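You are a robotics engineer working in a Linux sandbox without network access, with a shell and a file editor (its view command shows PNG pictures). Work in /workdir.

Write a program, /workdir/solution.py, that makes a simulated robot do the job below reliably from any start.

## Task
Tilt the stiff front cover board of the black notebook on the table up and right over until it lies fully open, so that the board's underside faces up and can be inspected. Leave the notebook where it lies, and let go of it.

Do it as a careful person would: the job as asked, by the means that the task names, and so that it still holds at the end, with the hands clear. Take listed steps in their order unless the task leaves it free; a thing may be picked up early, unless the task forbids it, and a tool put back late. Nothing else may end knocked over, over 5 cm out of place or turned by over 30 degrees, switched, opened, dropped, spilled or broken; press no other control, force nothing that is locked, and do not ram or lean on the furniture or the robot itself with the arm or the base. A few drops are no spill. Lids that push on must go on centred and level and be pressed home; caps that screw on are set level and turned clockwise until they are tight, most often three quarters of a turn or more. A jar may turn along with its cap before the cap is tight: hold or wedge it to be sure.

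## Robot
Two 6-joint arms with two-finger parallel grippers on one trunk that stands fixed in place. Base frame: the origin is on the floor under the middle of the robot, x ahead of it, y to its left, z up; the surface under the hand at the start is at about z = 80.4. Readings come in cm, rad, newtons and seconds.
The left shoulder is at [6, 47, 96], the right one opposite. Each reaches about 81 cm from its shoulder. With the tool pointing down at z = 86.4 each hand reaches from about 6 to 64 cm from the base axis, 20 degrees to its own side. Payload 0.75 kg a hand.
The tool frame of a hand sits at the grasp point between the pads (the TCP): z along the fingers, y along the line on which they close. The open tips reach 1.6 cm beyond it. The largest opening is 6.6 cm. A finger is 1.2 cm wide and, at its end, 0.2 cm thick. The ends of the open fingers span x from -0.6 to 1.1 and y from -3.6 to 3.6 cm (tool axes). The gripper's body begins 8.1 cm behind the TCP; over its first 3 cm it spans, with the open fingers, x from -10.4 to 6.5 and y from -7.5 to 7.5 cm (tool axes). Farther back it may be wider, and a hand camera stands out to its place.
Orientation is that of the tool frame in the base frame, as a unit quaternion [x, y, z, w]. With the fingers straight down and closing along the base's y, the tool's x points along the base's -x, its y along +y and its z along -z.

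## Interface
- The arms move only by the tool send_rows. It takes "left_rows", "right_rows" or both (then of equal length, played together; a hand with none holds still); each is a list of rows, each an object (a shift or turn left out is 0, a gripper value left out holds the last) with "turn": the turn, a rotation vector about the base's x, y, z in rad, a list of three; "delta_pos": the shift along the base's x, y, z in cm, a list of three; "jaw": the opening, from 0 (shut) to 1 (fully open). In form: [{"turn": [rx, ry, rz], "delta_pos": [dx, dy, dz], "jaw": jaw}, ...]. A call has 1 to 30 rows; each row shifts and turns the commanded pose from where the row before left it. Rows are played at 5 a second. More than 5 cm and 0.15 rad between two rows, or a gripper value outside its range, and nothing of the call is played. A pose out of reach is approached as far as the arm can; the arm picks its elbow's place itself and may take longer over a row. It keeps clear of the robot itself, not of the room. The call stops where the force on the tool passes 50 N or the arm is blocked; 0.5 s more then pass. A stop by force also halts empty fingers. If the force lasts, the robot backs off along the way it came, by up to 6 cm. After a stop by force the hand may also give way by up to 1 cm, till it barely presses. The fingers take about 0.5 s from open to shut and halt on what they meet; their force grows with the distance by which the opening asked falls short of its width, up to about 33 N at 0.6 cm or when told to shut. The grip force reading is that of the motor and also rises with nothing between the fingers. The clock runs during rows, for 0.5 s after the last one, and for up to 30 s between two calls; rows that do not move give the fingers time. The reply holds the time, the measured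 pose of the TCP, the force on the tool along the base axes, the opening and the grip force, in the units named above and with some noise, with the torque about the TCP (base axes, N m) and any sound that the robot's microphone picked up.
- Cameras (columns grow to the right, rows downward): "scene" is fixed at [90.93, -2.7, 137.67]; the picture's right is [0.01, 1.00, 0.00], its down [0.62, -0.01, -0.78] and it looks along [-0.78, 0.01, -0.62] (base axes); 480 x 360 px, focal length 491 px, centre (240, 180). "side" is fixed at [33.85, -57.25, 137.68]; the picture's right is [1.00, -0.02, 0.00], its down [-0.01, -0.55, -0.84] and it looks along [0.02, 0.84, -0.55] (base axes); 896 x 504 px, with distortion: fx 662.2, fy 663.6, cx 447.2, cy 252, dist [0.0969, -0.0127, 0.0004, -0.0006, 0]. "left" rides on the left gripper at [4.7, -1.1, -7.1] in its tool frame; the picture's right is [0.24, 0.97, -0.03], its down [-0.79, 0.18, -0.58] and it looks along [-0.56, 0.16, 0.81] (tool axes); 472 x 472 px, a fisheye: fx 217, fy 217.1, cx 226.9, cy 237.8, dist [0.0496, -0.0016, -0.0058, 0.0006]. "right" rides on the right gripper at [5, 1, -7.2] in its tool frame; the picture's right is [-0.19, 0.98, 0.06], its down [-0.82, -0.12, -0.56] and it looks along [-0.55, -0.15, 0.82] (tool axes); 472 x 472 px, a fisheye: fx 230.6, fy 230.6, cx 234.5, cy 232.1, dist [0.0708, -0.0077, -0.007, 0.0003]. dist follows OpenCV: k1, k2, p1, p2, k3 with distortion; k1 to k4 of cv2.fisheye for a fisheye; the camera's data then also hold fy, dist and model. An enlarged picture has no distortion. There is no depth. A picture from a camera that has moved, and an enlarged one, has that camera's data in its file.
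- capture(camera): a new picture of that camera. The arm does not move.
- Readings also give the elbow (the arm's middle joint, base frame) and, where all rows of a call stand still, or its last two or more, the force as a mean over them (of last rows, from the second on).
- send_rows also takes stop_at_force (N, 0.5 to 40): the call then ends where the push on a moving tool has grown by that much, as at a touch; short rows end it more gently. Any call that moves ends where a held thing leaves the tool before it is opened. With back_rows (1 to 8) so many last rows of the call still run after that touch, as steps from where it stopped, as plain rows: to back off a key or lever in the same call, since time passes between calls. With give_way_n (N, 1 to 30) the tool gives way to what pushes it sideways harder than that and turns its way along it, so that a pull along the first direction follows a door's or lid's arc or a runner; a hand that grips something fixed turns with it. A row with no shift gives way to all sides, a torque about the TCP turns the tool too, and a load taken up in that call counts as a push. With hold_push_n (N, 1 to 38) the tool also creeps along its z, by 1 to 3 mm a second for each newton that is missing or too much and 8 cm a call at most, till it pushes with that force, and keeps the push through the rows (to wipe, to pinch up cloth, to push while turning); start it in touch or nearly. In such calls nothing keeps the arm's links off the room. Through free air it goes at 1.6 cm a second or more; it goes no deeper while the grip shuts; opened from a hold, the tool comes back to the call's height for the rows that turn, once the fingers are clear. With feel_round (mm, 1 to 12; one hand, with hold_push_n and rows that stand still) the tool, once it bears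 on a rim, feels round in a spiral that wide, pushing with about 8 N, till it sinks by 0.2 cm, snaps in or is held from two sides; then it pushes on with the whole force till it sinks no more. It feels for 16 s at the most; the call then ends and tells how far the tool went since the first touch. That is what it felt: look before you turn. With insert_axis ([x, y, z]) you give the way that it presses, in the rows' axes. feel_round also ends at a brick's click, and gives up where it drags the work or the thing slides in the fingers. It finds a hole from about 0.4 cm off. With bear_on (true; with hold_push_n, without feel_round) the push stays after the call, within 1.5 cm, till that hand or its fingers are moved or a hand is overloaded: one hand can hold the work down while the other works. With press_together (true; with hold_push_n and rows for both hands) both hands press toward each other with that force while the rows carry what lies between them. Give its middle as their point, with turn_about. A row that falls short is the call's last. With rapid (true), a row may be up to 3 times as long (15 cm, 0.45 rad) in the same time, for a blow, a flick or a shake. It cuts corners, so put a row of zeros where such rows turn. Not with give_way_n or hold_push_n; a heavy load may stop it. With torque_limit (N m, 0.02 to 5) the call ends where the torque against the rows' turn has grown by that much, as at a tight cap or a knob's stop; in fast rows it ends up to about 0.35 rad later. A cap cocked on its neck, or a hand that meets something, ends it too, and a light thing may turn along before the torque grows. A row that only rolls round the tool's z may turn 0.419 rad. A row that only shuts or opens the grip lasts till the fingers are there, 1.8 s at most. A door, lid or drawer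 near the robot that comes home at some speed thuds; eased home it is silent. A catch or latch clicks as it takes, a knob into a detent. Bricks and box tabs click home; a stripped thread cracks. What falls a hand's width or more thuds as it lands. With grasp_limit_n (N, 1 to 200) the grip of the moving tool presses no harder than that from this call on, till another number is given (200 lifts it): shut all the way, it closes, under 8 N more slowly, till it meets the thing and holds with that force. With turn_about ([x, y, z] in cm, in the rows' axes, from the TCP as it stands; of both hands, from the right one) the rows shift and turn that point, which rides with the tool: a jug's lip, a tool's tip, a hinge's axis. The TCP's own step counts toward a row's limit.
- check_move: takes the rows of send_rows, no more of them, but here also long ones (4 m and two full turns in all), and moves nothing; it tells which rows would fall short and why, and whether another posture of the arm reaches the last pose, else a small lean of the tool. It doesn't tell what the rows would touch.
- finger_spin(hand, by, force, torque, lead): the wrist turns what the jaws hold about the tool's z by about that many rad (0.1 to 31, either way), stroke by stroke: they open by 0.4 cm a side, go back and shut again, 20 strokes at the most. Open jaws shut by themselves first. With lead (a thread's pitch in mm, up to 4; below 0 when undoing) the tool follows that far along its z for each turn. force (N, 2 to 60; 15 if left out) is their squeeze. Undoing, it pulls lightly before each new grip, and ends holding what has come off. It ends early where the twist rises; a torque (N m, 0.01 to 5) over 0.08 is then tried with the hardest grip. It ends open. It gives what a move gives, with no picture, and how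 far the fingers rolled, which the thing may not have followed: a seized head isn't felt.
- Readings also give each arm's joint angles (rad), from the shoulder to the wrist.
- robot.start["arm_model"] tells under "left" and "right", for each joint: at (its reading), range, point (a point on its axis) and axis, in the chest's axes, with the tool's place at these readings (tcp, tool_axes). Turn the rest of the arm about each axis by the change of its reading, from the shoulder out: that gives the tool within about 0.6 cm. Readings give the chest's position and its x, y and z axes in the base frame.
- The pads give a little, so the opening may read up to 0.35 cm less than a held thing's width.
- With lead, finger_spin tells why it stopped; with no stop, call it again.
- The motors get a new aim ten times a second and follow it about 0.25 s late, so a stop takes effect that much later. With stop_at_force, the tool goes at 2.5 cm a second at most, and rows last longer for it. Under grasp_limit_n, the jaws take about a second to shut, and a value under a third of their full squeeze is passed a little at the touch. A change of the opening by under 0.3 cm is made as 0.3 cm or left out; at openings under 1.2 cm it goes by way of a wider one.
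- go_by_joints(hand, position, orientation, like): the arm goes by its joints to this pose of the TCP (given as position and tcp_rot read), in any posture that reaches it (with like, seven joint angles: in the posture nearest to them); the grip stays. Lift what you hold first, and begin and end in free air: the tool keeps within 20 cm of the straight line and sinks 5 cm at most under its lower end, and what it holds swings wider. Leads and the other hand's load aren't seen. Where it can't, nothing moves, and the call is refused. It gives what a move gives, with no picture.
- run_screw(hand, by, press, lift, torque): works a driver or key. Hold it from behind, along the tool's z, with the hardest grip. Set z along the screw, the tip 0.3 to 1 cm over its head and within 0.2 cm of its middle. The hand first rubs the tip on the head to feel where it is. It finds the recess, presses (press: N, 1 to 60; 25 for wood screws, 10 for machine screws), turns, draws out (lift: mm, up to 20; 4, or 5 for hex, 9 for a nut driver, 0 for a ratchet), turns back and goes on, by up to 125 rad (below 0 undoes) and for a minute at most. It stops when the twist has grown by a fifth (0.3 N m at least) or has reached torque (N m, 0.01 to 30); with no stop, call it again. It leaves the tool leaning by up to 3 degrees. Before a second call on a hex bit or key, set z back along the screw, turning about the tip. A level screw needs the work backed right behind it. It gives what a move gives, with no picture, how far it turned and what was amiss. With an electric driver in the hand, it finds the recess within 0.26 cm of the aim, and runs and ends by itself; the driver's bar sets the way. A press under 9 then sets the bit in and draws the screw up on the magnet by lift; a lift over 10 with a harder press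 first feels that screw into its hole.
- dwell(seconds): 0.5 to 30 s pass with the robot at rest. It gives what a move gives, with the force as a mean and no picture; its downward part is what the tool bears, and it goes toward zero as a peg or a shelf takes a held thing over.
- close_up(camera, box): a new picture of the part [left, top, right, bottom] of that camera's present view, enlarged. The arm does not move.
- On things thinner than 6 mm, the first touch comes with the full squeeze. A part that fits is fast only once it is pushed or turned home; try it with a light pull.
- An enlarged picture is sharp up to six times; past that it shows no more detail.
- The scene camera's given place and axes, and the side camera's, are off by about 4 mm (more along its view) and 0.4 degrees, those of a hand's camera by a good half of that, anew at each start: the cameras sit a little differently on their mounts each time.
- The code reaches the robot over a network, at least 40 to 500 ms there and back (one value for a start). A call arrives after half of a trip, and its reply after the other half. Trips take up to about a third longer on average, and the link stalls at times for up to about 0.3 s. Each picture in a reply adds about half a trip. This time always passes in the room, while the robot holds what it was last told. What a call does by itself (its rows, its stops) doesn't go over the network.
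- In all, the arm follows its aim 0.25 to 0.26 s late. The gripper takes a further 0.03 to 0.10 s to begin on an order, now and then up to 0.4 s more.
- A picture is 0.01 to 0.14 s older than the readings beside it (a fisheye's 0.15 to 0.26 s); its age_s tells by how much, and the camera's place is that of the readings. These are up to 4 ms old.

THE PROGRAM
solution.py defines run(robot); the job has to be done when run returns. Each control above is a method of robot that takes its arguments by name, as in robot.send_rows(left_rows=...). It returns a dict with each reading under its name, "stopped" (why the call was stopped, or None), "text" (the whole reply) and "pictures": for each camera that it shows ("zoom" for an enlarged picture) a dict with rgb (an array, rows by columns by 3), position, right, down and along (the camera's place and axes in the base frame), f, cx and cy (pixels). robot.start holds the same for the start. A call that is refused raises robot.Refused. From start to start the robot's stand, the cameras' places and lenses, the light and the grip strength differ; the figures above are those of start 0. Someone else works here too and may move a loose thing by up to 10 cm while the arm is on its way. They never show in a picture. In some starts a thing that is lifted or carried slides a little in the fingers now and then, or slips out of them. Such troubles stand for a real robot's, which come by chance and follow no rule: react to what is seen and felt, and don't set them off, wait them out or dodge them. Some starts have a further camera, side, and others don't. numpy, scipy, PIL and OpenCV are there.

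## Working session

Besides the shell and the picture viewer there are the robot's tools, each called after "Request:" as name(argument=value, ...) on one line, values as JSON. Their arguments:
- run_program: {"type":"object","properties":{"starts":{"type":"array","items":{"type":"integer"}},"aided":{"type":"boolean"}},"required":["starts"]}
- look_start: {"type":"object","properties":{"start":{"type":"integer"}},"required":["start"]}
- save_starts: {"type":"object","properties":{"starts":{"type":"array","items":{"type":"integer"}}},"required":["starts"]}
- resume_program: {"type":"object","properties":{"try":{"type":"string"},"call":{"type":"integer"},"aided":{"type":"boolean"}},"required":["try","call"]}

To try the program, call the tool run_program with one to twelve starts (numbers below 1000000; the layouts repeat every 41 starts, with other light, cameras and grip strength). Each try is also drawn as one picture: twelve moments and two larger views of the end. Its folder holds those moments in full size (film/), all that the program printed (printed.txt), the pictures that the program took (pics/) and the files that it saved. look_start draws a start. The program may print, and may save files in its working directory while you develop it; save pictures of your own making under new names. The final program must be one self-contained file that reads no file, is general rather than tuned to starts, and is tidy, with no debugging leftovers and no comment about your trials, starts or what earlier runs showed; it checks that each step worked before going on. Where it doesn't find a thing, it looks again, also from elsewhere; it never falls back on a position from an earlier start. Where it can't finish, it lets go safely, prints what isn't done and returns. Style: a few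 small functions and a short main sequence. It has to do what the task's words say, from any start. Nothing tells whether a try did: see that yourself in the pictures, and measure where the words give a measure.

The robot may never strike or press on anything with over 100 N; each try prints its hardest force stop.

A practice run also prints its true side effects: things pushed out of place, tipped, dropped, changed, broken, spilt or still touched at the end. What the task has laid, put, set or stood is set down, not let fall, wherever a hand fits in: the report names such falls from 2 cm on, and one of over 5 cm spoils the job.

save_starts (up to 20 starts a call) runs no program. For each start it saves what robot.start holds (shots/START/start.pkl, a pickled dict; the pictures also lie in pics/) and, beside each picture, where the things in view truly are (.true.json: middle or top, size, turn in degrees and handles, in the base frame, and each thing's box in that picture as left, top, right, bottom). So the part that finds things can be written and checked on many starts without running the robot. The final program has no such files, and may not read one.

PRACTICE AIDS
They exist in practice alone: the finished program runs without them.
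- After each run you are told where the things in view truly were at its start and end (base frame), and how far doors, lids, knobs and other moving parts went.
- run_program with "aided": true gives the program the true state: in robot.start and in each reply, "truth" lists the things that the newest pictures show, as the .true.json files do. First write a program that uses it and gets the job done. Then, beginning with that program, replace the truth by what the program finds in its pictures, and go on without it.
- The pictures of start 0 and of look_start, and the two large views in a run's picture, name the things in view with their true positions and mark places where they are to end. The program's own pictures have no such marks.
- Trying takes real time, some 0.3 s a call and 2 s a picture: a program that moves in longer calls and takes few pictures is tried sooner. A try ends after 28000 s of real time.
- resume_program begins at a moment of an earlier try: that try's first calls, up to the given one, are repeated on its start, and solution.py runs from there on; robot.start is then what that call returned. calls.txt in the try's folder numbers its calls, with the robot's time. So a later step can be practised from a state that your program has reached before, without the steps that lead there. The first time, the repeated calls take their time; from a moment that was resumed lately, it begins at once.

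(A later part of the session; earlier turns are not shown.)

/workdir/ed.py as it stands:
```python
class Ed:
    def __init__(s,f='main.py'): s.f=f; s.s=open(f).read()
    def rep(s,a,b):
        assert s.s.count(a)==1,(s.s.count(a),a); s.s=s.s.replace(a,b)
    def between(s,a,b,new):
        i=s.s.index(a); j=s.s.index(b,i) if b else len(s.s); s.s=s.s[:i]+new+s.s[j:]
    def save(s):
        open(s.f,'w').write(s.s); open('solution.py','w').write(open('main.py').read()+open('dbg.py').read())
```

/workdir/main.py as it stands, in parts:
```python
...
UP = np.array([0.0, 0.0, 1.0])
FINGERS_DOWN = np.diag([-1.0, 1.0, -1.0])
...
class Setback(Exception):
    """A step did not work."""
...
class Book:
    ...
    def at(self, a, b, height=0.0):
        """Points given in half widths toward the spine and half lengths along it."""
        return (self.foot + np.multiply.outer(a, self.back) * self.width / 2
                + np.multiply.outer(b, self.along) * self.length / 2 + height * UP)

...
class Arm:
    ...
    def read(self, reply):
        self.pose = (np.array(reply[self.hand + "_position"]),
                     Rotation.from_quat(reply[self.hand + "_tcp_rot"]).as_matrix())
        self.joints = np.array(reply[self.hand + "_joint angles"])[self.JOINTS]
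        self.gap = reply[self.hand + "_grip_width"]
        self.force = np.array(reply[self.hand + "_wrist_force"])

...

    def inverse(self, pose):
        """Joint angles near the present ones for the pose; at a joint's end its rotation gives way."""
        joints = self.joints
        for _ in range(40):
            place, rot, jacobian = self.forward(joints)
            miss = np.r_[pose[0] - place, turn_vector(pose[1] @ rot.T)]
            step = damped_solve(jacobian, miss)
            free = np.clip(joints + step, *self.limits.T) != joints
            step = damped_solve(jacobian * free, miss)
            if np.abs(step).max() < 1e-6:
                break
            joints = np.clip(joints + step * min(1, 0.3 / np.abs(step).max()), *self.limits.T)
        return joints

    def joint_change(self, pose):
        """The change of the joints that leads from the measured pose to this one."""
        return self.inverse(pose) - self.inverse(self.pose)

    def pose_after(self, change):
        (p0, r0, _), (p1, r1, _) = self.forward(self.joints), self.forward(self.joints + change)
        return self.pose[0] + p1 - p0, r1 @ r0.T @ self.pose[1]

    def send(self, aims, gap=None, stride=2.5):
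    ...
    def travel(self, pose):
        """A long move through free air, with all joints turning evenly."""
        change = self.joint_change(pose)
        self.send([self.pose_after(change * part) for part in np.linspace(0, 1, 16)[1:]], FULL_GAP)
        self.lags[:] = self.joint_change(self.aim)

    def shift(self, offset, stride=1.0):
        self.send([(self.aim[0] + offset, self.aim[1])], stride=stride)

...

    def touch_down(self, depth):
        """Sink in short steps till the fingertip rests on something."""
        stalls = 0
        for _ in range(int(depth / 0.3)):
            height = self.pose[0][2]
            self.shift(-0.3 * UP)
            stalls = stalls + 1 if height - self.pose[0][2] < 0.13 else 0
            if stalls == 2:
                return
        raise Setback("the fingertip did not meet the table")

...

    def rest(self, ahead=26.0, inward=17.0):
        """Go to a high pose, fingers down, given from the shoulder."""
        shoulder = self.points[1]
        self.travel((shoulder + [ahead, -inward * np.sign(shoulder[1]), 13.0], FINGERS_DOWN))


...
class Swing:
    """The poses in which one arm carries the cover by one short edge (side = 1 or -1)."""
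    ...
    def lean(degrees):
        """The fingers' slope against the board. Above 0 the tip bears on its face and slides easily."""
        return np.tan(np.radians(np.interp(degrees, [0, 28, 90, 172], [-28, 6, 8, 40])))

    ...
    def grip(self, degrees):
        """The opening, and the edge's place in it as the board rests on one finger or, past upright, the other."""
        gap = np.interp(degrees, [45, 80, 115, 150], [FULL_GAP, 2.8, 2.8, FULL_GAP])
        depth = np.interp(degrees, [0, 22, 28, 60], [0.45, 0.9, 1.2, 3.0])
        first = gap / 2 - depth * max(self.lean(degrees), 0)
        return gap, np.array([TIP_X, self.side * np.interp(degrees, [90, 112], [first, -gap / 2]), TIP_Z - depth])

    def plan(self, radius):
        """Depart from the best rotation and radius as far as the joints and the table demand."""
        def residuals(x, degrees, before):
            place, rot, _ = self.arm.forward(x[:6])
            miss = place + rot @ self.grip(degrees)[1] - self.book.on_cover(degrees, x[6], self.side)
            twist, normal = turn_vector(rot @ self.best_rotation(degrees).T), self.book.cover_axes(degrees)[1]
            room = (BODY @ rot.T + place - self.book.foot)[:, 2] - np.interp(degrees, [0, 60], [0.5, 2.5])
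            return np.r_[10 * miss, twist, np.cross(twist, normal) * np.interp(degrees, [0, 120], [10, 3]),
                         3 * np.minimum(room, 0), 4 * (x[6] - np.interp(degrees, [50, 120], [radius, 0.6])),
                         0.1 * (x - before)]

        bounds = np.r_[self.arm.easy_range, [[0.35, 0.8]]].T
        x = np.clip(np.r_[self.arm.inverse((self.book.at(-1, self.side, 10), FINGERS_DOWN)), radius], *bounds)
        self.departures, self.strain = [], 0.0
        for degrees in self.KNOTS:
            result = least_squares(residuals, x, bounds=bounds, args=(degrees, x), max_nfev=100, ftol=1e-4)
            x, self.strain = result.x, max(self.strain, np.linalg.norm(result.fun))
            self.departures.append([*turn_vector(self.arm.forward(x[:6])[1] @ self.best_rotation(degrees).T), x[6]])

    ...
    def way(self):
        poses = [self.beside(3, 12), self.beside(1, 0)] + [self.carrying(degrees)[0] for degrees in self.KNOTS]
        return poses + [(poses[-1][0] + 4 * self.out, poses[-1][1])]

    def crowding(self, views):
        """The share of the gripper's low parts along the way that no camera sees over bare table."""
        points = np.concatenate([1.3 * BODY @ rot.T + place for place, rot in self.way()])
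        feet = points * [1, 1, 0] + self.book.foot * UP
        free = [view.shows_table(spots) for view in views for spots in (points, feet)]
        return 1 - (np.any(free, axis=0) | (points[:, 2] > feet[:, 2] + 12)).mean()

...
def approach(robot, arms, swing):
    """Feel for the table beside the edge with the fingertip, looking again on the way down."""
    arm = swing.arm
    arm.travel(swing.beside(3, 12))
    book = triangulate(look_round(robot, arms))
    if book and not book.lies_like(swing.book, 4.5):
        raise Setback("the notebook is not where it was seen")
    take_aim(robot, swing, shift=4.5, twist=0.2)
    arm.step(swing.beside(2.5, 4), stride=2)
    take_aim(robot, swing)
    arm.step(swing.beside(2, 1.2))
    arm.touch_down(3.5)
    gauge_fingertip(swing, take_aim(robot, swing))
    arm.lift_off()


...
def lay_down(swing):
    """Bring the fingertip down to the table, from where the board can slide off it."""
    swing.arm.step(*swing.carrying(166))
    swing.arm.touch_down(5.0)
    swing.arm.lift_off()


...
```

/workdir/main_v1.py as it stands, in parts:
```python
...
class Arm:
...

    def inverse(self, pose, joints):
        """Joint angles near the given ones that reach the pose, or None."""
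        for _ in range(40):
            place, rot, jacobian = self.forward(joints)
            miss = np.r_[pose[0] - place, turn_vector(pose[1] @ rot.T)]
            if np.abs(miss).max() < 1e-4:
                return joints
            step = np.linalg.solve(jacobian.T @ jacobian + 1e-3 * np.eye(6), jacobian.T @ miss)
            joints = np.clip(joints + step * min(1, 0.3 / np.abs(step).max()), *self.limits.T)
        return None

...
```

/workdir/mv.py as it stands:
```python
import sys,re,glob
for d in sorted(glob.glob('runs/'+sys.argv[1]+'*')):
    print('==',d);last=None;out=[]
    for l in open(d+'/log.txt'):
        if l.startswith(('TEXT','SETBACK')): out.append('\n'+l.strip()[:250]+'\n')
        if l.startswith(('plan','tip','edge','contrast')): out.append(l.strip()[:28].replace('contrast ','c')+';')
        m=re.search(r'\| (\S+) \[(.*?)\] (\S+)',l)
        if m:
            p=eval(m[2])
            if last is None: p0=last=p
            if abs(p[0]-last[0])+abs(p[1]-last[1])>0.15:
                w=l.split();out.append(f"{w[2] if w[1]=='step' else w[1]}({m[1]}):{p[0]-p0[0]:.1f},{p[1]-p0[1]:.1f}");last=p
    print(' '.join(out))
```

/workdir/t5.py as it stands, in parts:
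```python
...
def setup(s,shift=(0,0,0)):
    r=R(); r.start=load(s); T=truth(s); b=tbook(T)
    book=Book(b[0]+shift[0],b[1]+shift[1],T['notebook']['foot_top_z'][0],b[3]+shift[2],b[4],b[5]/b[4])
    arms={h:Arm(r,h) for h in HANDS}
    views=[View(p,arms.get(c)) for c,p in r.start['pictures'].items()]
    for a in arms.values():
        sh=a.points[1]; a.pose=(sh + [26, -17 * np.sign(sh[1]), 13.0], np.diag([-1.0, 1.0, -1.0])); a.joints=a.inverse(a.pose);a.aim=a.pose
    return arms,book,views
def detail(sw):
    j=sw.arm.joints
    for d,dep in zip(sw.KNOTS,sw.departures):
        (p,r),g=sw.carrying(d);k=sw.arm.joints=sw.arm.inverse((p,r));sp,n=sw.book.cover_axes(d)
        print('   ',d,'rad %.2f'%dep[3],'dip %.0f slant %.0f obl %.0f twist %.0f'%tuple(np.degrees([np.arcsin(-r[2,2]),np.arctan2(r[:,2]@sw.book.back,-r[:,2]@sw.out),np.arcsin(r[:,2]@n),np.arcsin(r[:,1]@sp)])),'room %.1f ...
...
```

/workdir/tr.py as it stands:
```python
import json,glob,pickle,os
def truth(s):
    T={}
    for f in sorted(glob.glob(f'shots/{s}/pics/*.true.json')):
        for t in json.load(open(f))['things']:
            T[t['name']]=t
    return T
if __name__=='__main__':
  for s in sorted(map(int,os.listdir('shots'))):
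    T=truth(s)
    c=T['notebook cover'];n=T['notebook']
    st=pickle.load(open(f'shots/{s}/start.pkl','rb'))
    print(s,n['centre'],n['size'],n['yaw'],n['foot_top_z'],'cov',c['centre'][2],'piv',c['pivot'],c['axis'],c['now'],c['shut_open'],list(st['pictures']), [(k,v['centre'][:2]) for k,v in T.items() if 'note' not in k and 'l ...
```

```bash
cd /workdir && tail -5 runs/014_start5/log.txt | cut -c1-200; python3 - <<'E'
from ed import Ed
e=Ed()
e.rep('''    def inverse(self, pose):
        """Joint angles near the present ones for the pose; at a joint's end its rotation gives way."""
        joints = self.joints
''','''    def inverse(self, pose, joints):
        """Joint angles near the given ones for the pose; at a joint's end its rotation gives way."""
''')
e.rep('''    def joint_change(self, pose):
        """The change of the joints that leads from the measured pose to this one."""
        return self.inverse(pose) - self.inverse(self.pose)''','''    def joint_change(self, pose, unwind=False):
        """The change of the joints that leads from the measured pose to this one."""
        return self.inverse(pose, self.zero if unwind else self.joints) - self.inverse(self.pose, self.joints)''')
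e.rep('''        change = self.joint_change(pose)
        self.send([self.pose_after(change * part)''','''        change = self.joint_change(pose, unwind=True)
        self.send([self.pose_after(change * part)''')
e.rep('''        x = np.clip(np.r_[self.arm.inverse((self.book.at(-1, self.side, 10), FINGERS_DOWN)), radius], *bounds)''',
'''        above = self.arm.inverse((self.book.at(-1, self.side, 10), FINGERS_DOWN), self.arm.zero)
        x = np.clip(np.r_[above, radius], *bounds)''')
e.save()
s=open('t5.py').read().replace("a.inverse(a.pose)","a.inverse(a.pose,a.zero)").replace("sw.arm.inverse((p,r))","sw.arm.inverse((p,r),sw.arm.joints)");open('t5.py','w').write(s)
E
python3 t5.py 5 | head -3
```

```text
81.1 step deg166 err [ 0.14  0.05 -0.21] gap 6.6 F [14.  -4.1 -6.7] | 179.2 [50.3, 5.9, 83.0] -175.0
82.4 step deg166 err [ 0.03 -0.02 -0.01] gap 6.6 F [19.8 -6.8 -6. ] | 179.2 [50.3, 5.9, 83.0] -175.0
83.9 step deg166 err [ 0.16 -0.    0.13] gap 6.6 F [ 2.7 -1.5 -8.5] | 179.2 [50.3, 5.9, 83.0] -175.0
TEXT None ['left hand out of reach, approached as far as the arm can: row 16 (row 16: joint 6 at its end (1 is at the shoulder); short by 1.9 cm and 0.087 rad)', "left joints allow a turn about the to
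SETBACK the left arm was held up
5 [42.6   5.7  81.9   0.09 15.1   1.36] l+1 0.3 0.000 | l-1 3.5 0.089 | r+1 60.3 0.161 | r-1 1.0 0.085 t 3.0
    0.0 rad 0.70 dip 28 slant -2 obl -28 twist -1 room 1.7 [ 0.42  0.44  2.1   1.65  0.91 -0.88]
    14.333333333333334 rad 0.71 dip 12 slant 2 obl -11 twist 1 room 1.0 [ 0.35  0.5   2.15  1.9   1.17 -0.85]
```

Request:
run_program(starts=[5,8,13,10,2,9,7,11,15,14,16,17], aided=true)

```text
start 5: the program ran to its end; ended at 112 s after 97 calls; force stops 0; side effects: none; picture: runs/016_start5/film.png
truly, at the start (base frame, cm): notebook cover middle [42.6, 5.7, 83.1], turned to -0.0 degrees (shut 0.0, open 180.0); notebook middle [42.6, 5.7, 82.4], turned -175.0 degrees; jewelry box lid middle [61.8, -26.3, 89.0], turned to -0.0 degrees (shut 0.0, open 102.0); right table drawer middle [49.4, 4.2, 70.4], slid to -0.0 (shut 0.0, open 34.6); jewelry box middle [61.8, -26.3, 85.1], turned 64.0 degrees
truly, at the end (base frame, cm): notebook cover middle [57.7, 6.7, 83.0], turned to 179.3 degrees (shut 0.0, open 180.0); jewelry box lid middle [61.8, -26.3, 89.0], turned to -0.0 degrees (shut 0.0, open 102.0); notebook middle [42.7, 5.4, 82.4], turned -175.0 degrees; jewelry box middle [61.8, -26.3, 85.1], turned 64.0 degrees; red bangle middle [62.7, 28.6, 82.5], turned 95.0 degrees
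truly, parts that move: notebook cover turns from 0 (shut) to 180 (open) degrees: -0 at the start, -0 to 179.3 on the way, 179.3 at the end; jewelry box lid turns from 0 (shut) to 102 (open) degrees: -0 at the start, -0 to -0 on the way, -0 at the end; right table drawer slides from 0 (shut) to 346 (open) mm: -0 at the start, -0 to -0 on the way, -0 at the end
The cover lies fully open.

start 8: the program ran to its end; ended at 137 s after 102 calls; force stops 0; side effects: none; picture: runs/016_start8/film.png
truly, at the start (base frame, cm): notebook cover middle [43.0, 5.7, 81.5], turned to -0.0 degrees (shut 0.0, open 180.0); notebook middle [43.0, 5.7, 80.8], turned 173.0 degrees; jewelry box lid middle [54.4, -31.9, 87.3], turned to -0.0 degrees (shut 0.0, open 102.0); jewelry box middle [54.4, -31.9, 83.3], turned 106.0 degrees; right table drawer middle [45.5, 3.3, 68.8], slid to 3.82 (shut 0.0, open 34.3); red bangle middle [67.2, 23.7, 80.8], turned 83.0 degrees
truly, at the end (base frame, cm): notebook cover middle [59.6, 2.7, 81.3], turned to 179.9 degrees (shut 0.0, open 180.0); jewelry box lid middle [54.4, -31.9, 87.3], turned to -0.0 degrees (shut 0.0, open 102.0); jewelry box middle [54.4, -31.9, 83.3], turned 106.0 degrees; notebook middle [42.6, 4.7, 80.8], turned 173.0 degrees
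truly, parts that move: notebook cover turns from 0 (shut) to 180 (open) degrees: -0 at the start, -0 to 179.9 on the way, 179.9 at the end; jewelry box lid turns from 0 (shut) to 102 (open) degrees: -0 at the start, -0 to -0 on the way, -0 at the end; right table drawer slides from 0 (shut) to 343 (open) mm: 38.2 at the start, 38.2 to 38.2 on the way, 38.2 at the end
The cover lies fully open.

start 13: the program ran to its end; ended at 128 s after 96 calls; force stops 0; side effects: none; picture: runs/016_start13/film.png
truly, at the start (base frame, cm): notebook cover middle [31.7, -4.0, 73.9], turned to -0.0 degrees (shut 0.0, open 180.0); jewelry box lid middle [46.3, -31.7, 79.2], turned to -0.0 degrees (shut 0.0, open 102.0); jewelry box middle [46.4, -31.7, 75.7], turned 108.0 degrees; notebook middle [31.7, -4.0, 73.3], turned 175.0 degrees; red bangle middle [52.7, 13.0, 73.4], turned 85.0 degrees; gray sock middle [68.0, -7.2, 73.6], its own corners (two of the hem, then the upper outer ends) [[80.6, -20.4, 73.9], [72.0, -0.5, 73.6], [52.4, 1.7, 73.7], [51.8, -5.0, 73.9]], the middle of its top edge [73.2, -10.3, 73.1], 100% lying open; jeans middle [80.7, -35.9, 73.7], its own corners (two of the hem, then the upper outer ends) [[58.8, -23.1, 73.0], [58.7, -24.2, 73.7], [58.2, -30.9, 74.3], [59.4, -30.0, 74.3]], the middle of its top edge [58.2, -47.7, 74.2], 31% lying open
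truly, at the end (base frame, cm): notebook cover middle [45.3, -5.9, 73.8], turned to 179.4 degrees (shut 0.0, open 180.0); jewelry box lid middle [46.3, -31.7, 79.2], turned to -0.0 degrees (shut 0.0, open 102.0); jewelry box middle [46.4, -31.7, 75.7], turned 108.0 degrees; notebook middle [31.7, -4.5, 73.3], turned 174.0 degrees; red bangle middle [52.7, 13.0, 73.4], turned 85.0 degrees
truly, parts that move: notebook cover turns from 0 (shut) to 180 (open) degrees: -0 at the start, -0 to 179.4 on the way, 179.4 at the end; jewelry box lid turns from 0 (shut) to 102 (open) degrees: -0 at the start, -0 to -0 on the way, -0 at the end
The cover lies fully open.

start 10: the program ran to its end; ended at 130 s after 102 calls; force stops 0; side effects: none; picture: runs/016_start10/film.png
truly, at the start (base frame, cm): notebook cover middle [37.3, 3.5, 85.4], turned to -0.0 degrees (shut 0.0, open 180.0); notebook middle [37.3, 3.5, 84.7], turned 179.0 degrees; jewelry box lid middle [58.7, -28.9, 91.5], turned to -0.0 degrees (shut 0.0, open 102.0); red bangle middle [60.3, 24.8, 84.8], turned 89.0 degrees; jewelry box middle [58.7, -28.9, 87.4], turned 89.0 degrees
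truly, at the end (base frame, cm): notebook cover middle [53.4, 2.1, 85.3], turned to 179.3 degrees (shut 0.0, open 180.0); jewelry box lid middle [58.7, -28.9, 91.5], turned to -0.0 degrees (shut 0.0, open 102.0); jewelry box middle [58.7, -28.9, 87.4], turned 89.0 degrees; red bangle middle [60.3, 24.8, 84.8], turned 89.0 degrees; notebook middle [37.4, 2.6, 84.7], turned 178.0 degrees
truly, parts that move: notebook cover turns from 0 (shut) to 180 (open) degrees: -0 at the start, -0 to 179.3 on the way, 179.3 at the end; jewelry box lid turns from 0 (shut) to 102 (open) degrees: -0 at the start, -0 to -0 on the way, -0 at the end
The cover lies fully open.

start 2: the program ran to its end; ended at 167 s after 108 calls; force stops 0; side effects: none; picture: runs/016_start2/film.png
truly, at the start (base frame, cm): notebook cover middle [40.4, 67.4, 77.7], turned to -0.0 degrees (shut 0.0, open 180.0); jewelry box lid middle [56.4, 37.2, 83.0], turned to -0.0 degrees (shut 0.0, open 102.0); jewelry box middle [56.4, 37.2, 79.3], turned 65.0 degrees; notebook middle [40.4, 67.4, 77.0], turned -179.0 degrees
truly, at the end (base frame, cm): notebook cover middle [56.5, 65.6, 77.5], turned to 179.9 degrees (shut 0.0, open 180.0); jewelry box lid middle [56.4, 37.2, 83.0], turned to -0.0 degrees (shut 0.0, open 102.0); jewelry box middle [56.4, 37.2, 79.3], turned 65.0 degrees
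truly, parts that move: notebook cover turns from 0 (shut) to 180 (open) degrees: -0 at the start, -0 to 179.9 on the way, 179.9 at the end; jewelry box lid turns from 0 (shut) to 102 (open) degrees: -0 at the start, -0 to -0 on the way, -0 at the end; right table drawer slides from 0 (shut) to 320 (open) mm: 0 at the start, 0 to 0 on the way, 0 at the end
The cover lies fully open.

start 9: the program ran to its end; ended at 132 s after 106 calls; force stops 0; side effects: none; picture: runs/016_start9/film.png
truly, at the start (base frame, cm): notebook cover middle [41.8, -8.3, 83.1], turned to -0.0 degrees (shut 0.0, open 180.0); notebook middle [41.8, -8.3, 82.4], turned 174.0 degrees; red bangle middle [66.1, 10.2, 82.5], turned 84.0 degrees; jewelry box lid middle [54.9, -40.0, 89.0], turned to -0.0 degrees (shut 0.0, open 102.0); jewelry box middle [54.9, -40.0, 85.0], turned 50.0 degrees
truly, at the end (base frame, cm): notebook cover middle [56.8, -11.1, 83.0], turned to 179.3 degrees (shut 0.0, open 180.0); jewelry box lid middle [54.9, -40.0, 89.0], turned to -0.0 degrees (shut 0.0, open 102.0); notebook middle [41.2, -9.4, 82.4], turned 174.0 degrees; jewelry box middle [54.9, -40.0, 85.0], turned 50.0 degrees
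truly, parts that move: notebook cover turns from 0 (shut) to 180 (open) degrees: -0 at the start, -0 to 179.3 on the way, 179.3 at the end; jewelry box lid turns from 0 (shut) to 102 (open) degrees: -0 at the start, -0 to -0 on the way, -0 at the end
The cover lies fully open.

start 7: the program ran to its end; ended at 132 s after 103 calls; force stops 0; side effects: none; picture: runs/016_start7/film.png
truly, at the start (base frame, cm): notebook cover middle [30.8, 2.2, 75.5], turned to -0.0 degrees (shut 0.0, open 180.0); jewelry box lid middle [46.4, -29.1, 80.8], turned to -0.0 degrees (shut 0.0, open 102.0); notebook middle [30.8, 2.2, 74.8], turned -174.0 degrees; jewelry box middle [46.5, -29.1, 77.2], turned 121.0 degrees; red bangle middle [48.8, 23.5, 74.9], turned 96.0 degrees
truly, at the end (base frame, cm): notebook cover middle [46.4, 3.6, 75.3], turned to 179.9 degrees (shut 0.0, open 180.0); jewelry box lid middle [46.4, -29.1, 80.8], turned to -0.0 degrees (shut 0.0, open 102.0); jewelry box middle [46.5, -29.1, 77.2], turned 121.0 degrees; red bangle middle [48.8, 23.5, 74.9], turned 96.0 degrees; notebook middle [30.9, 2.0, 74.8], turned -174.0 degrees
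truly, parts that move: notebook cover turns from 0 (shut) to 180 (open) degrees: -0 at the start, -0 to 179.9 on the way, 179.9 at the end; jewelry box lid turns from 0 (shut) to 102 (open) degrees: -0 at the start, -0 to -0 on the way, -0 at the end
The cover lies fully open.

start 11: the program ran to its end; ended at 125 s after 104 calls; force stops 0; side effects: none; picture: runs/016_start11/film.png
truly, at the start (base frame, cm): notebook cover middle [42.9, -7.2, 82.0], turned to -0.0 degrees (shut 0.0, open 180.0); notebook middle [42.9, -7.2, 81.3], turned 173.0 degrees; jewelry box lid middle [55.7, -40.4, 87.7], turned to -0.0 degrees (shut 0.0, open 102.0); red bangle middle [67.0, 10.8, 81.3], turned 83.0 degrees; right table drawer middle [46.0, -9.7, 69.3], slid to 3.15 (shut 0.0, open 34.2); jewelry box middle [55.7, -40.4, 83.8], turned 45.0 degrees
truly, at the end (base frame, cm): notebook cover middle [59.4, -10.5, 81.8], turned to 179.9 degrees (shut 0.0, open 180.0); jewelry box lid middle [55.7, -40.4, 87.7], turned to -0.0 degrees (shut 0.0, open 102.0); jewelry box middle [55.7, -40.4, 83.8], turned 45.0 degrees; notebook middle [42.4, -8.1, 81.3], turned 172.0 degrees
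truly, parts that move: notebook cover turns from 0 (shut) to 180 (open) degrees: -0 at the start, -0 to 179.9 on the way, 179.9 at the end; jewelry box lid turns from 0 (shut) to 102 (open) degrees: -0 at the start, -0 to -0 on the way, -0 at the end; right table drawer slides from 0 (shut) to 342 (open) mm: 31.5 at the start, 31.5 to 31.5 on the way, 31.5 at the end
The cover lies fully open.

start 15: the program ran to its end; ended at 107 s after 99 calls; force stops 0; side effects: none; picture: runs/016_start15/film.png
truly, at the start (base frame, cm): notebook cover middle [30.9, 4.9, 75.9], turned to -0.0 degrees (shut 0.0, open 180.0); jewelry box lid middle [47.5, -24.8, 81.2], turned to -0.0 degrees (shut 0.0, open 102.0); jewelry box middle [47.5, -24.8, 77.6], turned 120.0 degrees; notebook middle [30.9, 4.9, 75.2], turned -175.0 degrees; red bangle middle [49.4, 25.9, 75.3], turned 95.0 degrees; gray sock middle [68.5, 7.9, 75.5], its own corners (two of the hem, then the upper outer ends) [[83.6, -3.4, 75.8], [71.4, 15.4, 75.4], [51.0, 14.2, 75.5], [51.6, 7.3, 75.8]], the middle of its top edge [74.3, 5.6, 74.9], 100% lying open
truly, at the end (base frame, cm): notebook cover middle [46.0, 5.7, 75.7], turned to 179.7 degrees (shut 0.0, open 180.0); jewelry box lid middle [47.5, -24.8, 81.2], turned to -0.0 degrees (shut 0.0, open 102.0); jewelry box middle [47.5, -24.8, 77.6], turned 120.0 degrees; red bangle middle [49.4, 25.9, 75.3], turned 95.0 degrees; notebook middle [30.9, 4.4, 75.2], turned -175.0 degrees
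truly, parts that move: notebook cover turns from 0 (shut) to 180 (open) degrees: -0 at the start, -0 to 179.7 on the way, 179.7 at the end; jewelry box lid turns from 0 (shut) to 102 (open) degrees: -0 at the start, -0 to -0 on the way, -0 at the end
The cover lies fully open.

start 14: the program ran to its end; ended at 99 s after 91 calls; force stops 0; side effects: none; picture: runs/016_start14/film.png
truly, at the start (base frame, cm): notebook cover middle [35.0, 7.3, 76.6], turned to -0.0 degrees (shut 0.0, open 180.0); notebook middle [35.0, 7.3, 76.0], turned -175.0 degrees; jewelry box lid middle [54.8, -24.9, 82.1], turned to -0.0 degrees (shut 0.0, open 102.0); jewelry box middle [54.9, -24.9, 78.4], turned 90.0 degrees; right table drawer middle [37.2, 5.6, 64.8], slid to 4.05 (shut 0.0, open 32.1); red bangle middle [53.6, 28.5, 76.1], turned 95.0 degrees
truly, at the end (base frame, cm): notebook cover middle [50.1, 7.4, 76.5], turned to 179.6 degrees (shut 0.0, open 180.0); jewelry box lid middle [54.8, -24.9, 82.1], turned to -0.0 degrees (shut 0.0, open 102.0); red bangle middle [53.6, 28.5, 76.1], turned 95.0 degrees; jewelry box middle [54.9, -24.9, 78.4], turned 90.0 degrees; notebook middle [35.1, 6.4, 76.0], turned -176.0 degrees
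truly, parts that move: notebook cover turns from 0 (shut) to 180 (open) degrees: -0 at the start, -0 to 179.6 on the way, 179.6 at the end; jewelry box lid turns from 0 (shut) to 102 (open) degrees: -0 at the start, -0 to -0 on the way, -0 at the end; right table drawer slides from 0 (shut) to 321 (open) mm: 40.5 at the start, 40.5 to 40.5 on the way, 40.5 at the end
The cover lies fully open.

start 16: the program ran to its end; ended at 126 s after 98 calls; force stops 0; side effects: none; picture: runs/016_start16/film.png
truly, at the start (base frame, cm): notebook cover middle [39.7, 6.7, 76.3], turned to -0.0 degrees (shut 0.0, open 180.0); red bangle middle [58.4, 27.4, 75.6], turned 94.0 degrees; notebook middle [39.7, 6.7, 75.6], turned -176.0 degrees; jewelry box lid middle [56.4, -21.4, 81.6], turned to -0.0 degrees (shut 0.0, open 102.0); jewelry box middle [56.4, -21.4, 78.0], turned 130.0 degrees
truly, at the end (base frame, cm): notebook cover middle [55.8, 7.6, 76.1], turned to 180.0 degrees (shut 0.0, open 180.0); jewelry box lid middle [56.4, -21.4, 81.6], turned to -0.0 degrees (shut 0.0, open 102.0); jewelry box middle [56.4, -21.4, 78.0], turned 130.0 degrees; notebook middle [39.8, 6.4, 75.6], turned -176.0 degrees; red bangle middle [58.4, 27.4, 75.6], turned 94.0 degrees
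truly, parts that move: notebook cover turns from 0 (shut) to 180 (open) degrees: -0 at the start, -0 to 180 on the way, 180 at the end; jewelry box lid turns from 0 (shut) to 102 (open) degrees: -0 at the start, -0 to -0 on the way, -0 at the end
The cover lies fully open.

start 17: the program ran to its end; ended at 113 s after 96 calls; force stops 0; side effects: none; picture: runs/016_start17/film.png
truly, at the start (base frame, cm): notebook cover middle [33.9, 10.8, 77.5], turned to -0.0 degrees (shut 0.0, open 180.0); jewelry box lid middle [48.1, -19.0, 82.9], turned to -0.0 degrees (shut 0.0, open 102.0); notebook middle [33.9, 10.8, 76.9], turned -180.0 degrees; jewelry box middle [48.1, -19.0, 79.3], turned 59.0 degrees; red bangle middle [54.2, 30.2, 77.0], turned 90.0 degrees; gray sock middle [71.9, 10.5, 77.2], its own corners (two of the hem, then the upper outer ends) [[86.1, -2.1, 77.5], [75.5, 17.8, 77.1], [54.9, 18.4, 77.2], [54.9, 11.4, 77.5]], the middle of its top edge [77.5, 7.8, 76.6], 100% lying open
truly, at the end (base frame, cm): notebook cover middle [49.2, 9.2, 77.4], turned to 179.6 degrees (shut 0.0, open 180.0); jewelry box lid middle [48.1, -19.0, 82.9], turned to -0.0 degrees (shut 0.0, open 102.0); jewelry box middle [48.1, -19.0, 79.3], turned 59.0 degrees; notebook middle [34.2, 9.5, 76.9], turned 179.0 degrees; red bangle middle [54.2, 30.2, 77.0], turned 90.0 degrees
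truly, parts that move: notebook cover turns from 0 (shut) to 180 (open) degrees: -0 at the start, -0 to 179.6 on the way, 179.6 at the end; jewelry box lid turns from 0 (shut) to 102 (open) degrees: -0 at the start, -0 to -0 on the way, -0 at the end
The cover lies fully open.
```

```bash
cd /workdir && cp main.py main_v3.py; python3 mv.py 016 | sed -E 's/ c180 [0-9.]+;//g; s/plan left 1 //' | cut -c1-420; cat > mv2.py <<'E'
import sys,re,glob
for d in sorted(glob.glob('runs/'+sys.argv[1]+'*')):
    out=[];on=False
    for l in open(d+'/log.txt'):
        m=re.search(r'\| (\S+) \[',l)
        if not m: continue
        w=l.split()
        if w[2] in('deg2','deg4','deg8','deg28','deg88','deg104','deg112','deg120','deg144','deg160'): out.append(f'{w[2][3:]}:{float(m[1]):.0f}');on=w[2]=='deg160'
        elif on: out.append(('s' if w[1]=='shift' else '')+f'{float(m[1]):.0f}')
    print(d[9:],' '.join(out))
E
python3 mv2.py 016
```

```text
== runs/016_start10
0.26 0 [0.7  0.7; tip [ 0.09 -0.08  0.03]; edge 0.0; deg2(1.2):0.1,-0.3 deg8(7.1):0.0,-0.4 deg12(11.1):-0.1,-0.5 c48 3.98; deg136(143.9):0.0,-0.6 deg152(158.8):0.1,-0.8 c160 4.82; shift(178.4):0.1,-1.0
== runs/016_start11
1.41 0 [0.7  0.7; tip [ 0.15 -0.16  0.39]; edge -0.06; c48 3.96; deg128(128.7):0.0,-0.2 deg144(144.8):-0.1,-0.4 deg152(151.9):-0.1,-0.7 c160 4.76; deg166(166.2):-0.5,-0.9 deg166(177.1):-0.5,-1.1
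== runs/016_start13
0.31 0 [0.7  0.7; tip [ 0.29 -0.32  0.08]; edge 0.0; deg20(20.3):0.0,-0.2 c48 4.99; deg144(144.3):0.0,-0.4 c160 4.52; shift(173.4):0.0,-0.6
== runs/016_start14
0.31 0 [0.7  0.7; tip [ 0.07 -0.07  0.4 ]; edge -0.04; deg2(1.0):0.0,-0.2 deg6(5.0):0.1,-0.4 c48 4.78; deg128(129.0):0.0,-0.6 deg144(144.5):0.1,-0.8 c160 4.92; deg166(168.8):0.2,-1.0 deg166(177.6):0.1,-1.1
== runs/016_start15
0.34 0 [0.7  0.7; tip [ 0.51 -0.41  0.03]; edge -0.04; bes-0.35,0.7(-0.0):0.0,-0.2 deg2(1.6):0.0,-0.4 c48 3.86; c160 4.44; shift(168.1):0.1,-0.6
== runs/016_start16
0.29 0 [0.7  0.7; tip [-0.03  0.03  0.38]; edge -0.04; deg2(1.4):0.0,-0.2 c48 3.72; deg160(160.1):0.1,-0.3 c160 4.17;
== runs/016_start17
0.29 0 [0.7  0.7; tip [ 0.1  -0.08 -0.1 ]; edge -0.04; bes-0.35,0.7(-0.0):0.0,-0.2 deg4(2.7):0.1,-0.4 deg16(14.0):0.1,-0.6 deg18(16.6):0.2,-0.7 deg26(23.8):0.3,-0.8 deg36(31.3):0.5,-0.9 deg48(44.8):0.6,-1.0 c48 4.52; deg72(65.9):0.7,-1.1 deg128(122.1):0.5,-1.2 deg144(142.5):0.4,-1.4 deg160(160.9):0.3,-1.5 c160 4.65; shift(176.6):0.2,-1.6 deg166(175.7):0.3,-1.4
== runs/016_start2
1.02 0 [0.71 0.7; tip [ 0.08 -0.08 -0.06]; edge -0.02; deg2(3.0):0.0,-0.2 c48 3.78; deg136(143.8):-0.1,-0.6 deg144(148.4):0.1,-1.1 deg152(154.8):0.3,-1.3 c160 4.41; deg166(176.7):0.2,-1.6
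== runs/016_start5
0.25 0 [0.7  0.7; tip [-0.14  0.14  0.34]; edge -0.02; deg0(-0.0):0.0,-0.2 c48 4.27; c160 4.56; deg166(175.1):0.0,-0.4
== runs/016_start7
0.37 0 [0.55 0.5; tip [ 0.11 -0.12  0.33]; edge -0.04; deg0(-0.0):0.0,-0.2 c48 4.47; c160 4.51;
== runs/016_start8
0.4 0 [0.7  0.7 ; tip [ 0.1  -0.11 -0.08]; edge -0.02; deg4(3.7):0.1,-0.3 deg12(11.9):0.1,-0.5 deg14(13.5):0.2,-0.6 deg40(38.5):0.3,-0.7 c48 4.34; deg136(129.4):0.1,-0.9 deg144(139.0):0.1,-1.1 deg152(148.3):0.0,-1.2 c160 3.9; deg166(163.3):0.0,-1.4 shift(163.8):-0.2,-1.4 shift(162.2):-0.4,-1.4 shift(158.4):-0.3,-1.5 deg166(160.8):-0.4,-1.1
== runs/016_start9
1.3 0 [0.7  0.71; tip [ 0.33 -0.35 -0.13]; edge -0.04; deg2(-0.0):0.0,-0.2 c48 4.18; deg144(136.9):-0.1,-0.4 deg152(152.6):-0.3,-0.5 deg160(156.2):-0.3,-0.7 c160 4.61; deg166(165.2):-0.6,-0.8 shift(173.1):-0.6,-1.0
start10 2:1 4:4 8:7 28:27 88:93 104:115 112:119 120:127 144:151 160:167 172 s175 s176 s178 s178 s178 s178 s178 s178 s178 s178 s178 s179 s179 s179 s179 s178 179 179 179 179 179 179 179
start11 2:0 4:3 8:6 28:25 88:87 104:108 112:112 120:121 144:145 160:160 166 s166 s168 s171 s174 s174 s174 s174 s174 s174 s174 s174 s174 s174 s174 s174 s175 s175 s175 s174 s172 177 180 180 180 180 180 180
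start13 2:0 4:3 8:8 28:30 88:82 104:89 112:92 120:110 144:144 160:163 170 s172 s173 s174 s174 s174 s174 s174 s174 s174 s174 s175 s175 s175 s173 176 179 179 179 179 179 179
start14 2:1 4:3 8:7 28:26 88:87 104:106 112:112 120:121 144:144 160:162 169 s170 s172 s174 s176 s176 s176 s177 s177 s177 s177 s177 s177 s177 s175 178 180 180 180 180 180 180
start15 2:2 4:4 8:8 28:26 88:80 104:87 112:90 120:102 144:132 160:149 156 s158 s161 s163 s166 s168 s170 s170 s170 s170 s170 s170 s170 s170 s171 s170 s168 170 176 177 180 180 180 180
start16 2:1 4:3 8:7 28:26 88:89 104:110 112:114 120:121 144:144 160:160 165 s167 s168 s170 s172 s173 s174 s174 s174 s174 s174 s174 s174 s174 s174 s174 s175 s173 s173 175 180 180 180 180 180 180
start17 2:0 4:3 8:7 28:26 88:79 104:88 112:91 120:108 144:142 160:161 169 s171 s173 s175 s177 s179 s179 s179 s179 s179 s179 s179 s179 s179 s179 s178 s175 176 180 180 180 180 180 180
start2 2:3 4:5 8:7 28:28 88:88 104:109 112:111 120:119 144:148 160:162 172 s173 s174 s177 s179 s180 s180 s180 s180 s180 s180 s180 s180 s180 s180 s180 s180 s176 177 180 180 180 180 180 180
start5 2:-0 4:2 8:7 28:27 88:89 104:112 112:116 120:124 144:149 160:165 171 s172 s174 s174 s174 s174 s174 s174 s175 s175 s175 s175 s176 s175 s175 s173 175 179 179 179 179 179 179
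start7 2:0 4:2 8:8 28:27 88:90 104:111 112:114 120:122 144:147 160:163 168 s169 s171 s172 s174 s174 s174 s174 s174 s174 s174 s174 s174 s175 s174 s172 173 178 180 180 180 180 180
start8 2:1 4:4 8:8 28:25 88:81 104:88 112:91 120:111 144:139 160:159 163 s163 s163 s163 s163 s163 s163 s164 s164 s164 s164 s163 s162 s158 161 166 180 180 180 180 180
start9 2:-0 4:3 8:6 28:25 88:82 104:90 112:93 120:114 144:137 160:156 165 s165 s167 s168 s172 s173 s173 s173 s173 s173 s173 s173 s173 s174 s174 s174 s174 s174 s174 s174 s173 s170 177 179 179 179 179 179 179
```

```bash
cd /workdir && grep -A24 "deg152" runs/016_start8/log.txt | cut -c1-130; python3 t5.py 8 | tail -5;  grep -A16 "deg160" runs/016_start16/log.txt | cut -c1-130
```

```text
101.0 step deg152 err [-0.07  0.08 -0.09] gap 6.45 F [-29.9  12.1   2.3] | 148.3 [51.5, 3.5, 81.4] 172.0
102.6 step deg160 err [-0.    0.05 -0.07] gap 6.45 F [-23.8  10.4   2.5] | 158.7 [51.5, 3.5, 81.4] 172.0
contrast 160 3.9
104.7 step deg166 err [ 0.43 -0.09  0.48] gap 6.45 F [ 4.4 -0.1  1.2] | 163.3 [51.5, 3.3, 81.4] 171.0
105.7 shift [59.56 11.4  85.32] gap 6.45 F [-0.9  1.1  3.3] | 163.0 [51.5, 3.3, 81.4] 171.0
106.7 shift [59.57 11.39 85.27] gap 6.45 F [-0.7  1.2  3.3] | 163.4 [51.5, 3.3, 81.4] 171.0
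107.6 shift [59.57 11.38 85.23] gap 6.45 F [-6.8  3.1  2.5] | 163.4 [51.5, 3.3, 81.4] 171.0
108.6 shift [59.57 11.38 85.23] gap 6.45 F [-9.3  3.2  2. ] | 163.4 [51.5, 3.3, 81.4] 171.0
109.5 shift [59.56 11.38 85.23] gap 6.45 F [15.3 -5.6 -0.9] | 163.4 [51.5, 3.3, 81.4] 171.0
110.5 shift [59.44 11.4  85.24] gap 6.45 F [13.7 -5.6 -2.7] | 163.4 [51.5, 3.3, 81.4] 171.0
111.5 shift [59.35 11.44 85.2 ] gap 6.45 F [-1.6  0.7 -3.4] | 163.7 [51.4, 3.3, 81.4] 171.0
112.4 shift [59.24 11.44 85.17] gap 6.45 F [-1.  -0.2 -4.7] | 163.8 [51.3, 3.3, 81.4] 172.0
113.4 shift [59.15 11.48 85.13] gap 6.45 F [-5.5  2.3 -5.6] | 164.0 [51.2, 3.3, 81.4] 172.0
114.4 shift [59.12 11.5  85.11] gap 6.45 F [ 6.1 -2.5 -7.2] | 164.1 [51.2, 3.3, 81.4] 172.0
115.3 shift [59.05 11.51 85.25] gap 6.45 F [11.9 -4.6 -9. ] | 163.2 [51.2, 3.3, 81.4] 172.0
116.3 shift [58.96 11.54 85.37] gap 6.45 F [-3.9  1.9 -9.1] | 162.2 [51.1, 3.3, 81.4] 172.0
117.5 shift [59.04 11.51 85.93] gap 6.45 F [ 0.6  0.  -8.1] | 158.4 [51.2, 3.2, 81.4] 172.0
120.2 step deg166 err [-0.33 -0.08 -0.41] gap 6.45 F [22.5 -8.5 -2.8] | 160.8 [51.1, 3.6, 81.4] 173.0
121.9 step deg166 err [-0.05  0.04 -0.75] gap 6.45 F [27.  -8.8 -3. ] | 166.3 [51.1, 3.7, 81.4] 173.0
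123.4 step deg166 err [-0.01 -0.07 -0.5 ] gap 6.45 F [ 35.5 -11.2  -6.7] | 179.9 [51.1, 3.7, 81.4] 173.0
125.4 step deg166 err [-0.18 -0.1  -0.1 ] gap 6.45 F [ 31.7 -10.4  -6.3] | 179.9 [51.1, 3.7, 81.4] 173.0
127.0 step deg166 err [ 0.01 -0.06 -0.15] gap 6.45 F [ 33.8 -10.5  -5. ] | 179.9 [51.1, 3.7, 81.4] 173.0
128.6 step deg166 err [ 0.27 -0.14  0.69] gap 6.45 F [-4.8  1.1 -8.3] | 179.9 [51.1, 3.7, 81.4] 173.0
135.3 travel left [ 32.  30. 109.] err [ 0.45 -0.51 -0.15] [ 0.58 -0.13  1.62  0.01  1.66  0.59] | 179.9 [51.1, 3.7, 81.4] 173.0
contrast 180 3.29
    114.66666666666667 rad 0.61 dip 37 slant 4 obl 18 twist 0 room 7.8 [0.32 0.77 1.18 1.02 1.14 1.91]
    129.0 rad 0.60 dip 39 slant 0 obl 23 twist 0 room 8.5 [0.32 0.89 0.95 0.94 1.24 2.28]
    143.33333333333334 rad 0.60 dip 37 slant 0 obl 29 twist 0 room 7.2 [0.32 1.   0.8  0.96 1.27 2.54]
    157.66666666666669 rad 0.60 dip 37 slant 2 obl 34 twist 1 room 5.3 [0.32 1.1  0.65 0.95 1.27 2.81]
    172.0 rad 0.57 dip 37 slant 7 obl 37 twist -1 room 2.9 [0.33 1.1  0.74 0.98 1.14 2.9 ]
88.6 step deg160 err [-0.02 -0.02 -0.16] gap 6.6 F [-15.    6.1   5. ] | 160.1 [47.8, 7.0, 76.2] -176.0
contrast 160 4.17
90.3 step deg166 err [ 0.02 -0.02 -0.03] gap 6.6 F [-16.5   5.9   5.8] | 165.0 [47.8, 7.0, 76.2] -176.0
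91.2 shift [55.62 15.09 80.04] gap 6.6 F [-15.4   6.1   5.8] | 167.3 [47.8, 7.0, 76.2] -176.0
92.2 shift [55.61 15.1  79.82] gap 6.6 F [-12.    6.    5.5] | 168.5 [47.8, 7.0, 76.2] -176.0
93.1 shift [55.57 15.13 79.52] gap 6.6 F [-14.1   6.4   6.8] | 170.1 [47.8, 7.0, 76.2] -176.0
94.0 shift [55.66 15.1  79.17] gap 6.6 F [-11.4   5.    5.1] | 171.9 [47.8, 7.0, 76.2] -176.0
95.0 shift [55.65 15.09 78.98] gap 6.6 F [-8.5  4.4  6.3] | 172.7 [47.8, 7.0, 76.2] -176.0
95.9 shift [55.64 15.08 78.76] gap 6.6 F [-12.4   5.9   6.9] | 174.1 [47.8, 7.0, 76.2] -176.0
96.8 shift [55.78 15.03 78.74] gap 6.56 F [-12.5   5.6   8.4] | 174.0 [47.8, 7.0, 76.2] -176.0
97.8 shift [55.83 15.01 78.72] gap 6.49 F [-15.7   6.5  12.2] | 174.0 [47.8, 7.0, 76.2] -176.0
98.7 shift [55.82 15.01 78.72] gap 6.49 F [-1.7  0.7  6.7] | 174.0 [47.8, 7.0, 76.2] -176.0
99.7 shift [55.82 15.   78.71] gap 6.49 F [ 4.2 -0.7  3.2] | 174.0 [47.8, 7.0, 76.2] -176.0
100.6 shift [55.82 15.01 78.71] gap 6.49 F [ 8.5 -2.5 -0.2] | 174.0 [47.8, 7.0, 76.2] -176.0
101.5 shift [55.82 15.02 78.71] gap 6.49 F [ 6.5 -2.4 -1.9] | 174.1 [47.8, 7.0, 76.2] -176.0
102.5 shift [55.76 15.06 78.71] gap 6.49 F [13.2 -4.7 -4.9] | 174.2 [47.8, 7.0, 76.2] -176.0
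103.4 shift [55.7  15.08 78.72] gap 6.56 F [17.5 -5.6 -7.9] | 174.4 [47.8, 7.0, 76.2] -176.0
```

```bash
cd /workdir && python3 - <<'E'
from ed import Ed
e=Ed()
e.between('    def touch_down(self, depth):','    def rest(','''    def touch_down(self, depth, patience):
        """Sink in short steps till the fingertip has stood still for so many of them."""
        stalls = 0
        for _ in range(int(depth / 0.3) + patience):
            height = self.pose[0][2]
            self.shift(-0.3 * UP)
            stalls = stalls + 1 if height - self.pose[0][2] < 0.13 else 0
            if stalls == patience:
                return
        raise Setback("the fingertip did not meet the table")

    def lift_off(self):
        """Rise in short steps till the fingertip is just free."""
        height = self.pose[0][2]
        while self.pose[0][2] < height + 0.3:
            self.shift(0.35 * UP)

''')
e.rep("arm.touch_down(3.5)","arm.touch_down(3.0, patience=2)")
e.rep("swing.arm.touch_down(5.0)","swing.arm.touch_down(4.5, patience=4)")
e.rep("[0, 28, 90, 172], [-28, 6, 8, 40]","[0, 28, 90, 125, 172], [-28, 6, 8, 14, 40]")
e.rep("[45, 80, 115, 150]","[45, 80, 112, 144]")
e.rep("np.interp(degrees, [50, 120], [radius, 0.6])","np.interp(degrees, [50, 115], [radius, 0.5])")
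e.save()
E
cat > t8.py <<'E'
from t5 import *
from multiprocessing import Pool
def job(a):
    s,sh=a;arms,book,views=setup(s,sh)
    S=[Swing(a,book,side,.7,0) for a in arms.values() for side in(1,-1)]
    return '%d %s %s '%(s,sh,book.values[:3])+' | '.join('%s%+d %.1f %.3f'%(w.arm.hand[0],w.side,w.strain,w.crowding(views)) for w in S)
if __name__=='__main__':
  for l in Pool(4).map(job,[(s,sh) for s in(11,7,2,16) for sh in((0,0,0),(10,0,0),(7,-7,0),(0,-10,0),(0,10,0),(-4,0,0),(0,0,.35),(0,0,-.35))]): print(l)
E
nproc; OMP_NUM_THREADS=1 python3 t8.py
```

```text
2
11 (0, 0, 0) [42.9 -7.2 80.7] l+1 1.2 0.000 | l-1 97.8 0.205 | r+1 4.2 0.125 | r-1 0.3 0.152
11 (10, 0, 0) [52.9 -7.2 80.7] l+1 32.9 0.089 | l-1 163.3 0.183 | r+1 61.0 0.062 | r-1 0.6 0.219
11 (7, -7, 0) [ 49.9 -14.2  80.7] l+1 51.4 0.036 | l-1 196.4 0.098 | r+1 7.0 0.004 | r-1 0.2 0.277
11 (0, -10, 0) [ 42.9 -17.2  80.7] l+1 23.6 0.062 | l-1 181.5 0.076 | r+1 2.8 0.022 | r-1 0.2 0.196
11 (0, 10, 0) [42.9  2.8 80.7] l+1 0.4 0.188 | l-1 27.1 0.152 | r+1 57.4 0.098 | r-1 0.3 0.000
11 (-4, 0, 0) [38.9 -7.2 80.7] l+1 0.7 0.018 | l-1 76.4 0.232 | r+1 3.0 0.174 | r-1 0.3 0.067
11 (0, 0, 0.35) [42.9 -7.2 80.7] l+1 0.4 0.058 | l-1 88.1 0.192 | r+1 5.1 0.201 | r-1 0.3 0.188
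11 (0, 0, -0.35) [42.9 -7.2 80.7] l+1 15.5 0.049 | l-1 97.9 0.232 | r+1 2.9 0.045 | r-1 0.4 0.085
7 (0, 0, 0) [30.8  2.2 74.3] l+1 0.4 0.004 | l-1 2.8 0.098 | r+1 26.0 0.205 | r-1 0.3 0.179
7 (10, 0, 0) [40.8  2.2 74.3] l+1 0.3 0.031 | l-1 28.7 0.036 | r+1 63.9 0.089 | r-1 0.3 0.219
7 (7, -7, 0) [37.8 -4.8 74.3] l+1 0.3 0.000 | l-1 57.9 0.040 | r+1 5.4 0.076 | r-1 0.3 0.277
7 (0, -10, 0) [30.8 -7.8 74.3] l+1 0.4 0.062 | l-1 45.4 0.094 | r+1 2.7 0.121 | r-1 0.3 0.188
7 (0, 10, 0) [30.8 12.2 74.3] l+1 0.3 0.098 | l-1 2.1 0.080 | r+1 97.1 0.134 | r-1 0.3 0.004
7 (-4, 0, 0) [26.8  2.2 74.3] l+1 0.4 0.058 | l-1 2.5 0.129 | r+1 4.3 0.156 | r-1 0.3 0.143
7 (0, 0, 0.35) [30.8  2.2 74.3] l+1 1.1 0.103 | l-1 10.8 0.129 | r+1 22.0 0.192 | r-1 0.3 0.129
7 (0, 0, -0.35) [30.8  2.2 74.3] l+1 0.3 0.000 | l-1 3.4 0.143 | r+1 3.6 0.138 | r-1 0.4 0.170
2 (0, 0, 0) [40.4 67.4 76.4] l+1 1.1 0.031 | l-1 0.2 0.067 | r+1 596.4 0.152 | r-1 405.3 0.121
2 (10, 0, 0) [50.4 67.4 76.4] l+1 3.2 0.107 | l-1 0.2 0.201 | r+1 634.1 0.116 | r-1 448.8 0.174
2 (7, -7, 0) [47.4 60.4 76.4] l+1 1.3 0.022 | l-1 0.2 0.250 | r+1 560.2 0.098 | r-1 376.3 0.165
2 (0, -10, 0) [40.4 57.4 76.4] l+1 0.2 0.000 | l-1 0.2 0.165 | r+1 506.5 0.107 | r-1 319.7 0.129
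2 (0, 10, 0) [40.4 77.4 76.4] l+1 2.7 0.018 | l-1 0.2 0.004 | r+1 687.8 0.040 | r-1 493.1 0.098
2 (-4, 0, 0) [36.4 67.4 76.4] l+1 0.8 0.009 | l-1 0.2 0.027 | r+1 583.1 0.156 | r-1 389.8 0.121
2 (0, 0, 0.35) [40.4 67.4 76.4] l+1 0.5 0.031 | l-1 0.2 0.116 | r+1 617.4 0.170 | r-1 462.8 0.062
2 (0, 0, -0.35) [40.4 67.4 76.4] l+1 1.6 0.040 | l-1 0.3 0.031 | r+1 559.9 0.121 | r-1 352.9 0.098
16 (0, 0, 0) [39.7  6.7 75.1] l+1 0.3 0.000 | l-1 3.7 0.121 | r+1 95.6 0.161 | r-1 0.4 0.201
16 (10, 0, 0) [49.7  6.7 75.1] l+1 0.3 0.049 | l-1 57.2 0.058 | r+1 150.5 0.152 | r-1 24.2 0.295
16 (7, -7, 0) [46.7 -0.3 75.1] l+1 0.3 0.000 | l-1 80.1 0.058 | r+1 79.8 0.107 | r-1 0.8 0.246
16 (0, -10, 0) [39.7 -3.3 75.1] l+1 0.3 0.009 | l-1 59.2 0.107 | r+1 21.1 0.165 | r-1 0.3 0.138
16 (0, 10, 0) [39.7 16.7 75.1] l+1 0.3 0.080 | l-1 2.6 0.085 | r+1 170.4 0.076 | r-1 19.5 0.080
16 (-4, 0, 0) [35.7  6.7 75.1] l+1 0.3 0.031 | l-1 2.9 0.152 | r+1 69.7 0.205 | r-1 0.3 0.192
16 (0, 0, 0.35) [39.7  6.7 75.1] l+1 0.4 0.071 | l-1 15.4 0.125 | r+1 92.7 0.237 | r-1 8.4 0.205
16 (0, 0, -0.35) [39.7  6.7 75.1] l+1 0.2 0.000 | l-1 4.7 0.179 | r+1 77.8 0.147 | r-1 0.4 0.165
```

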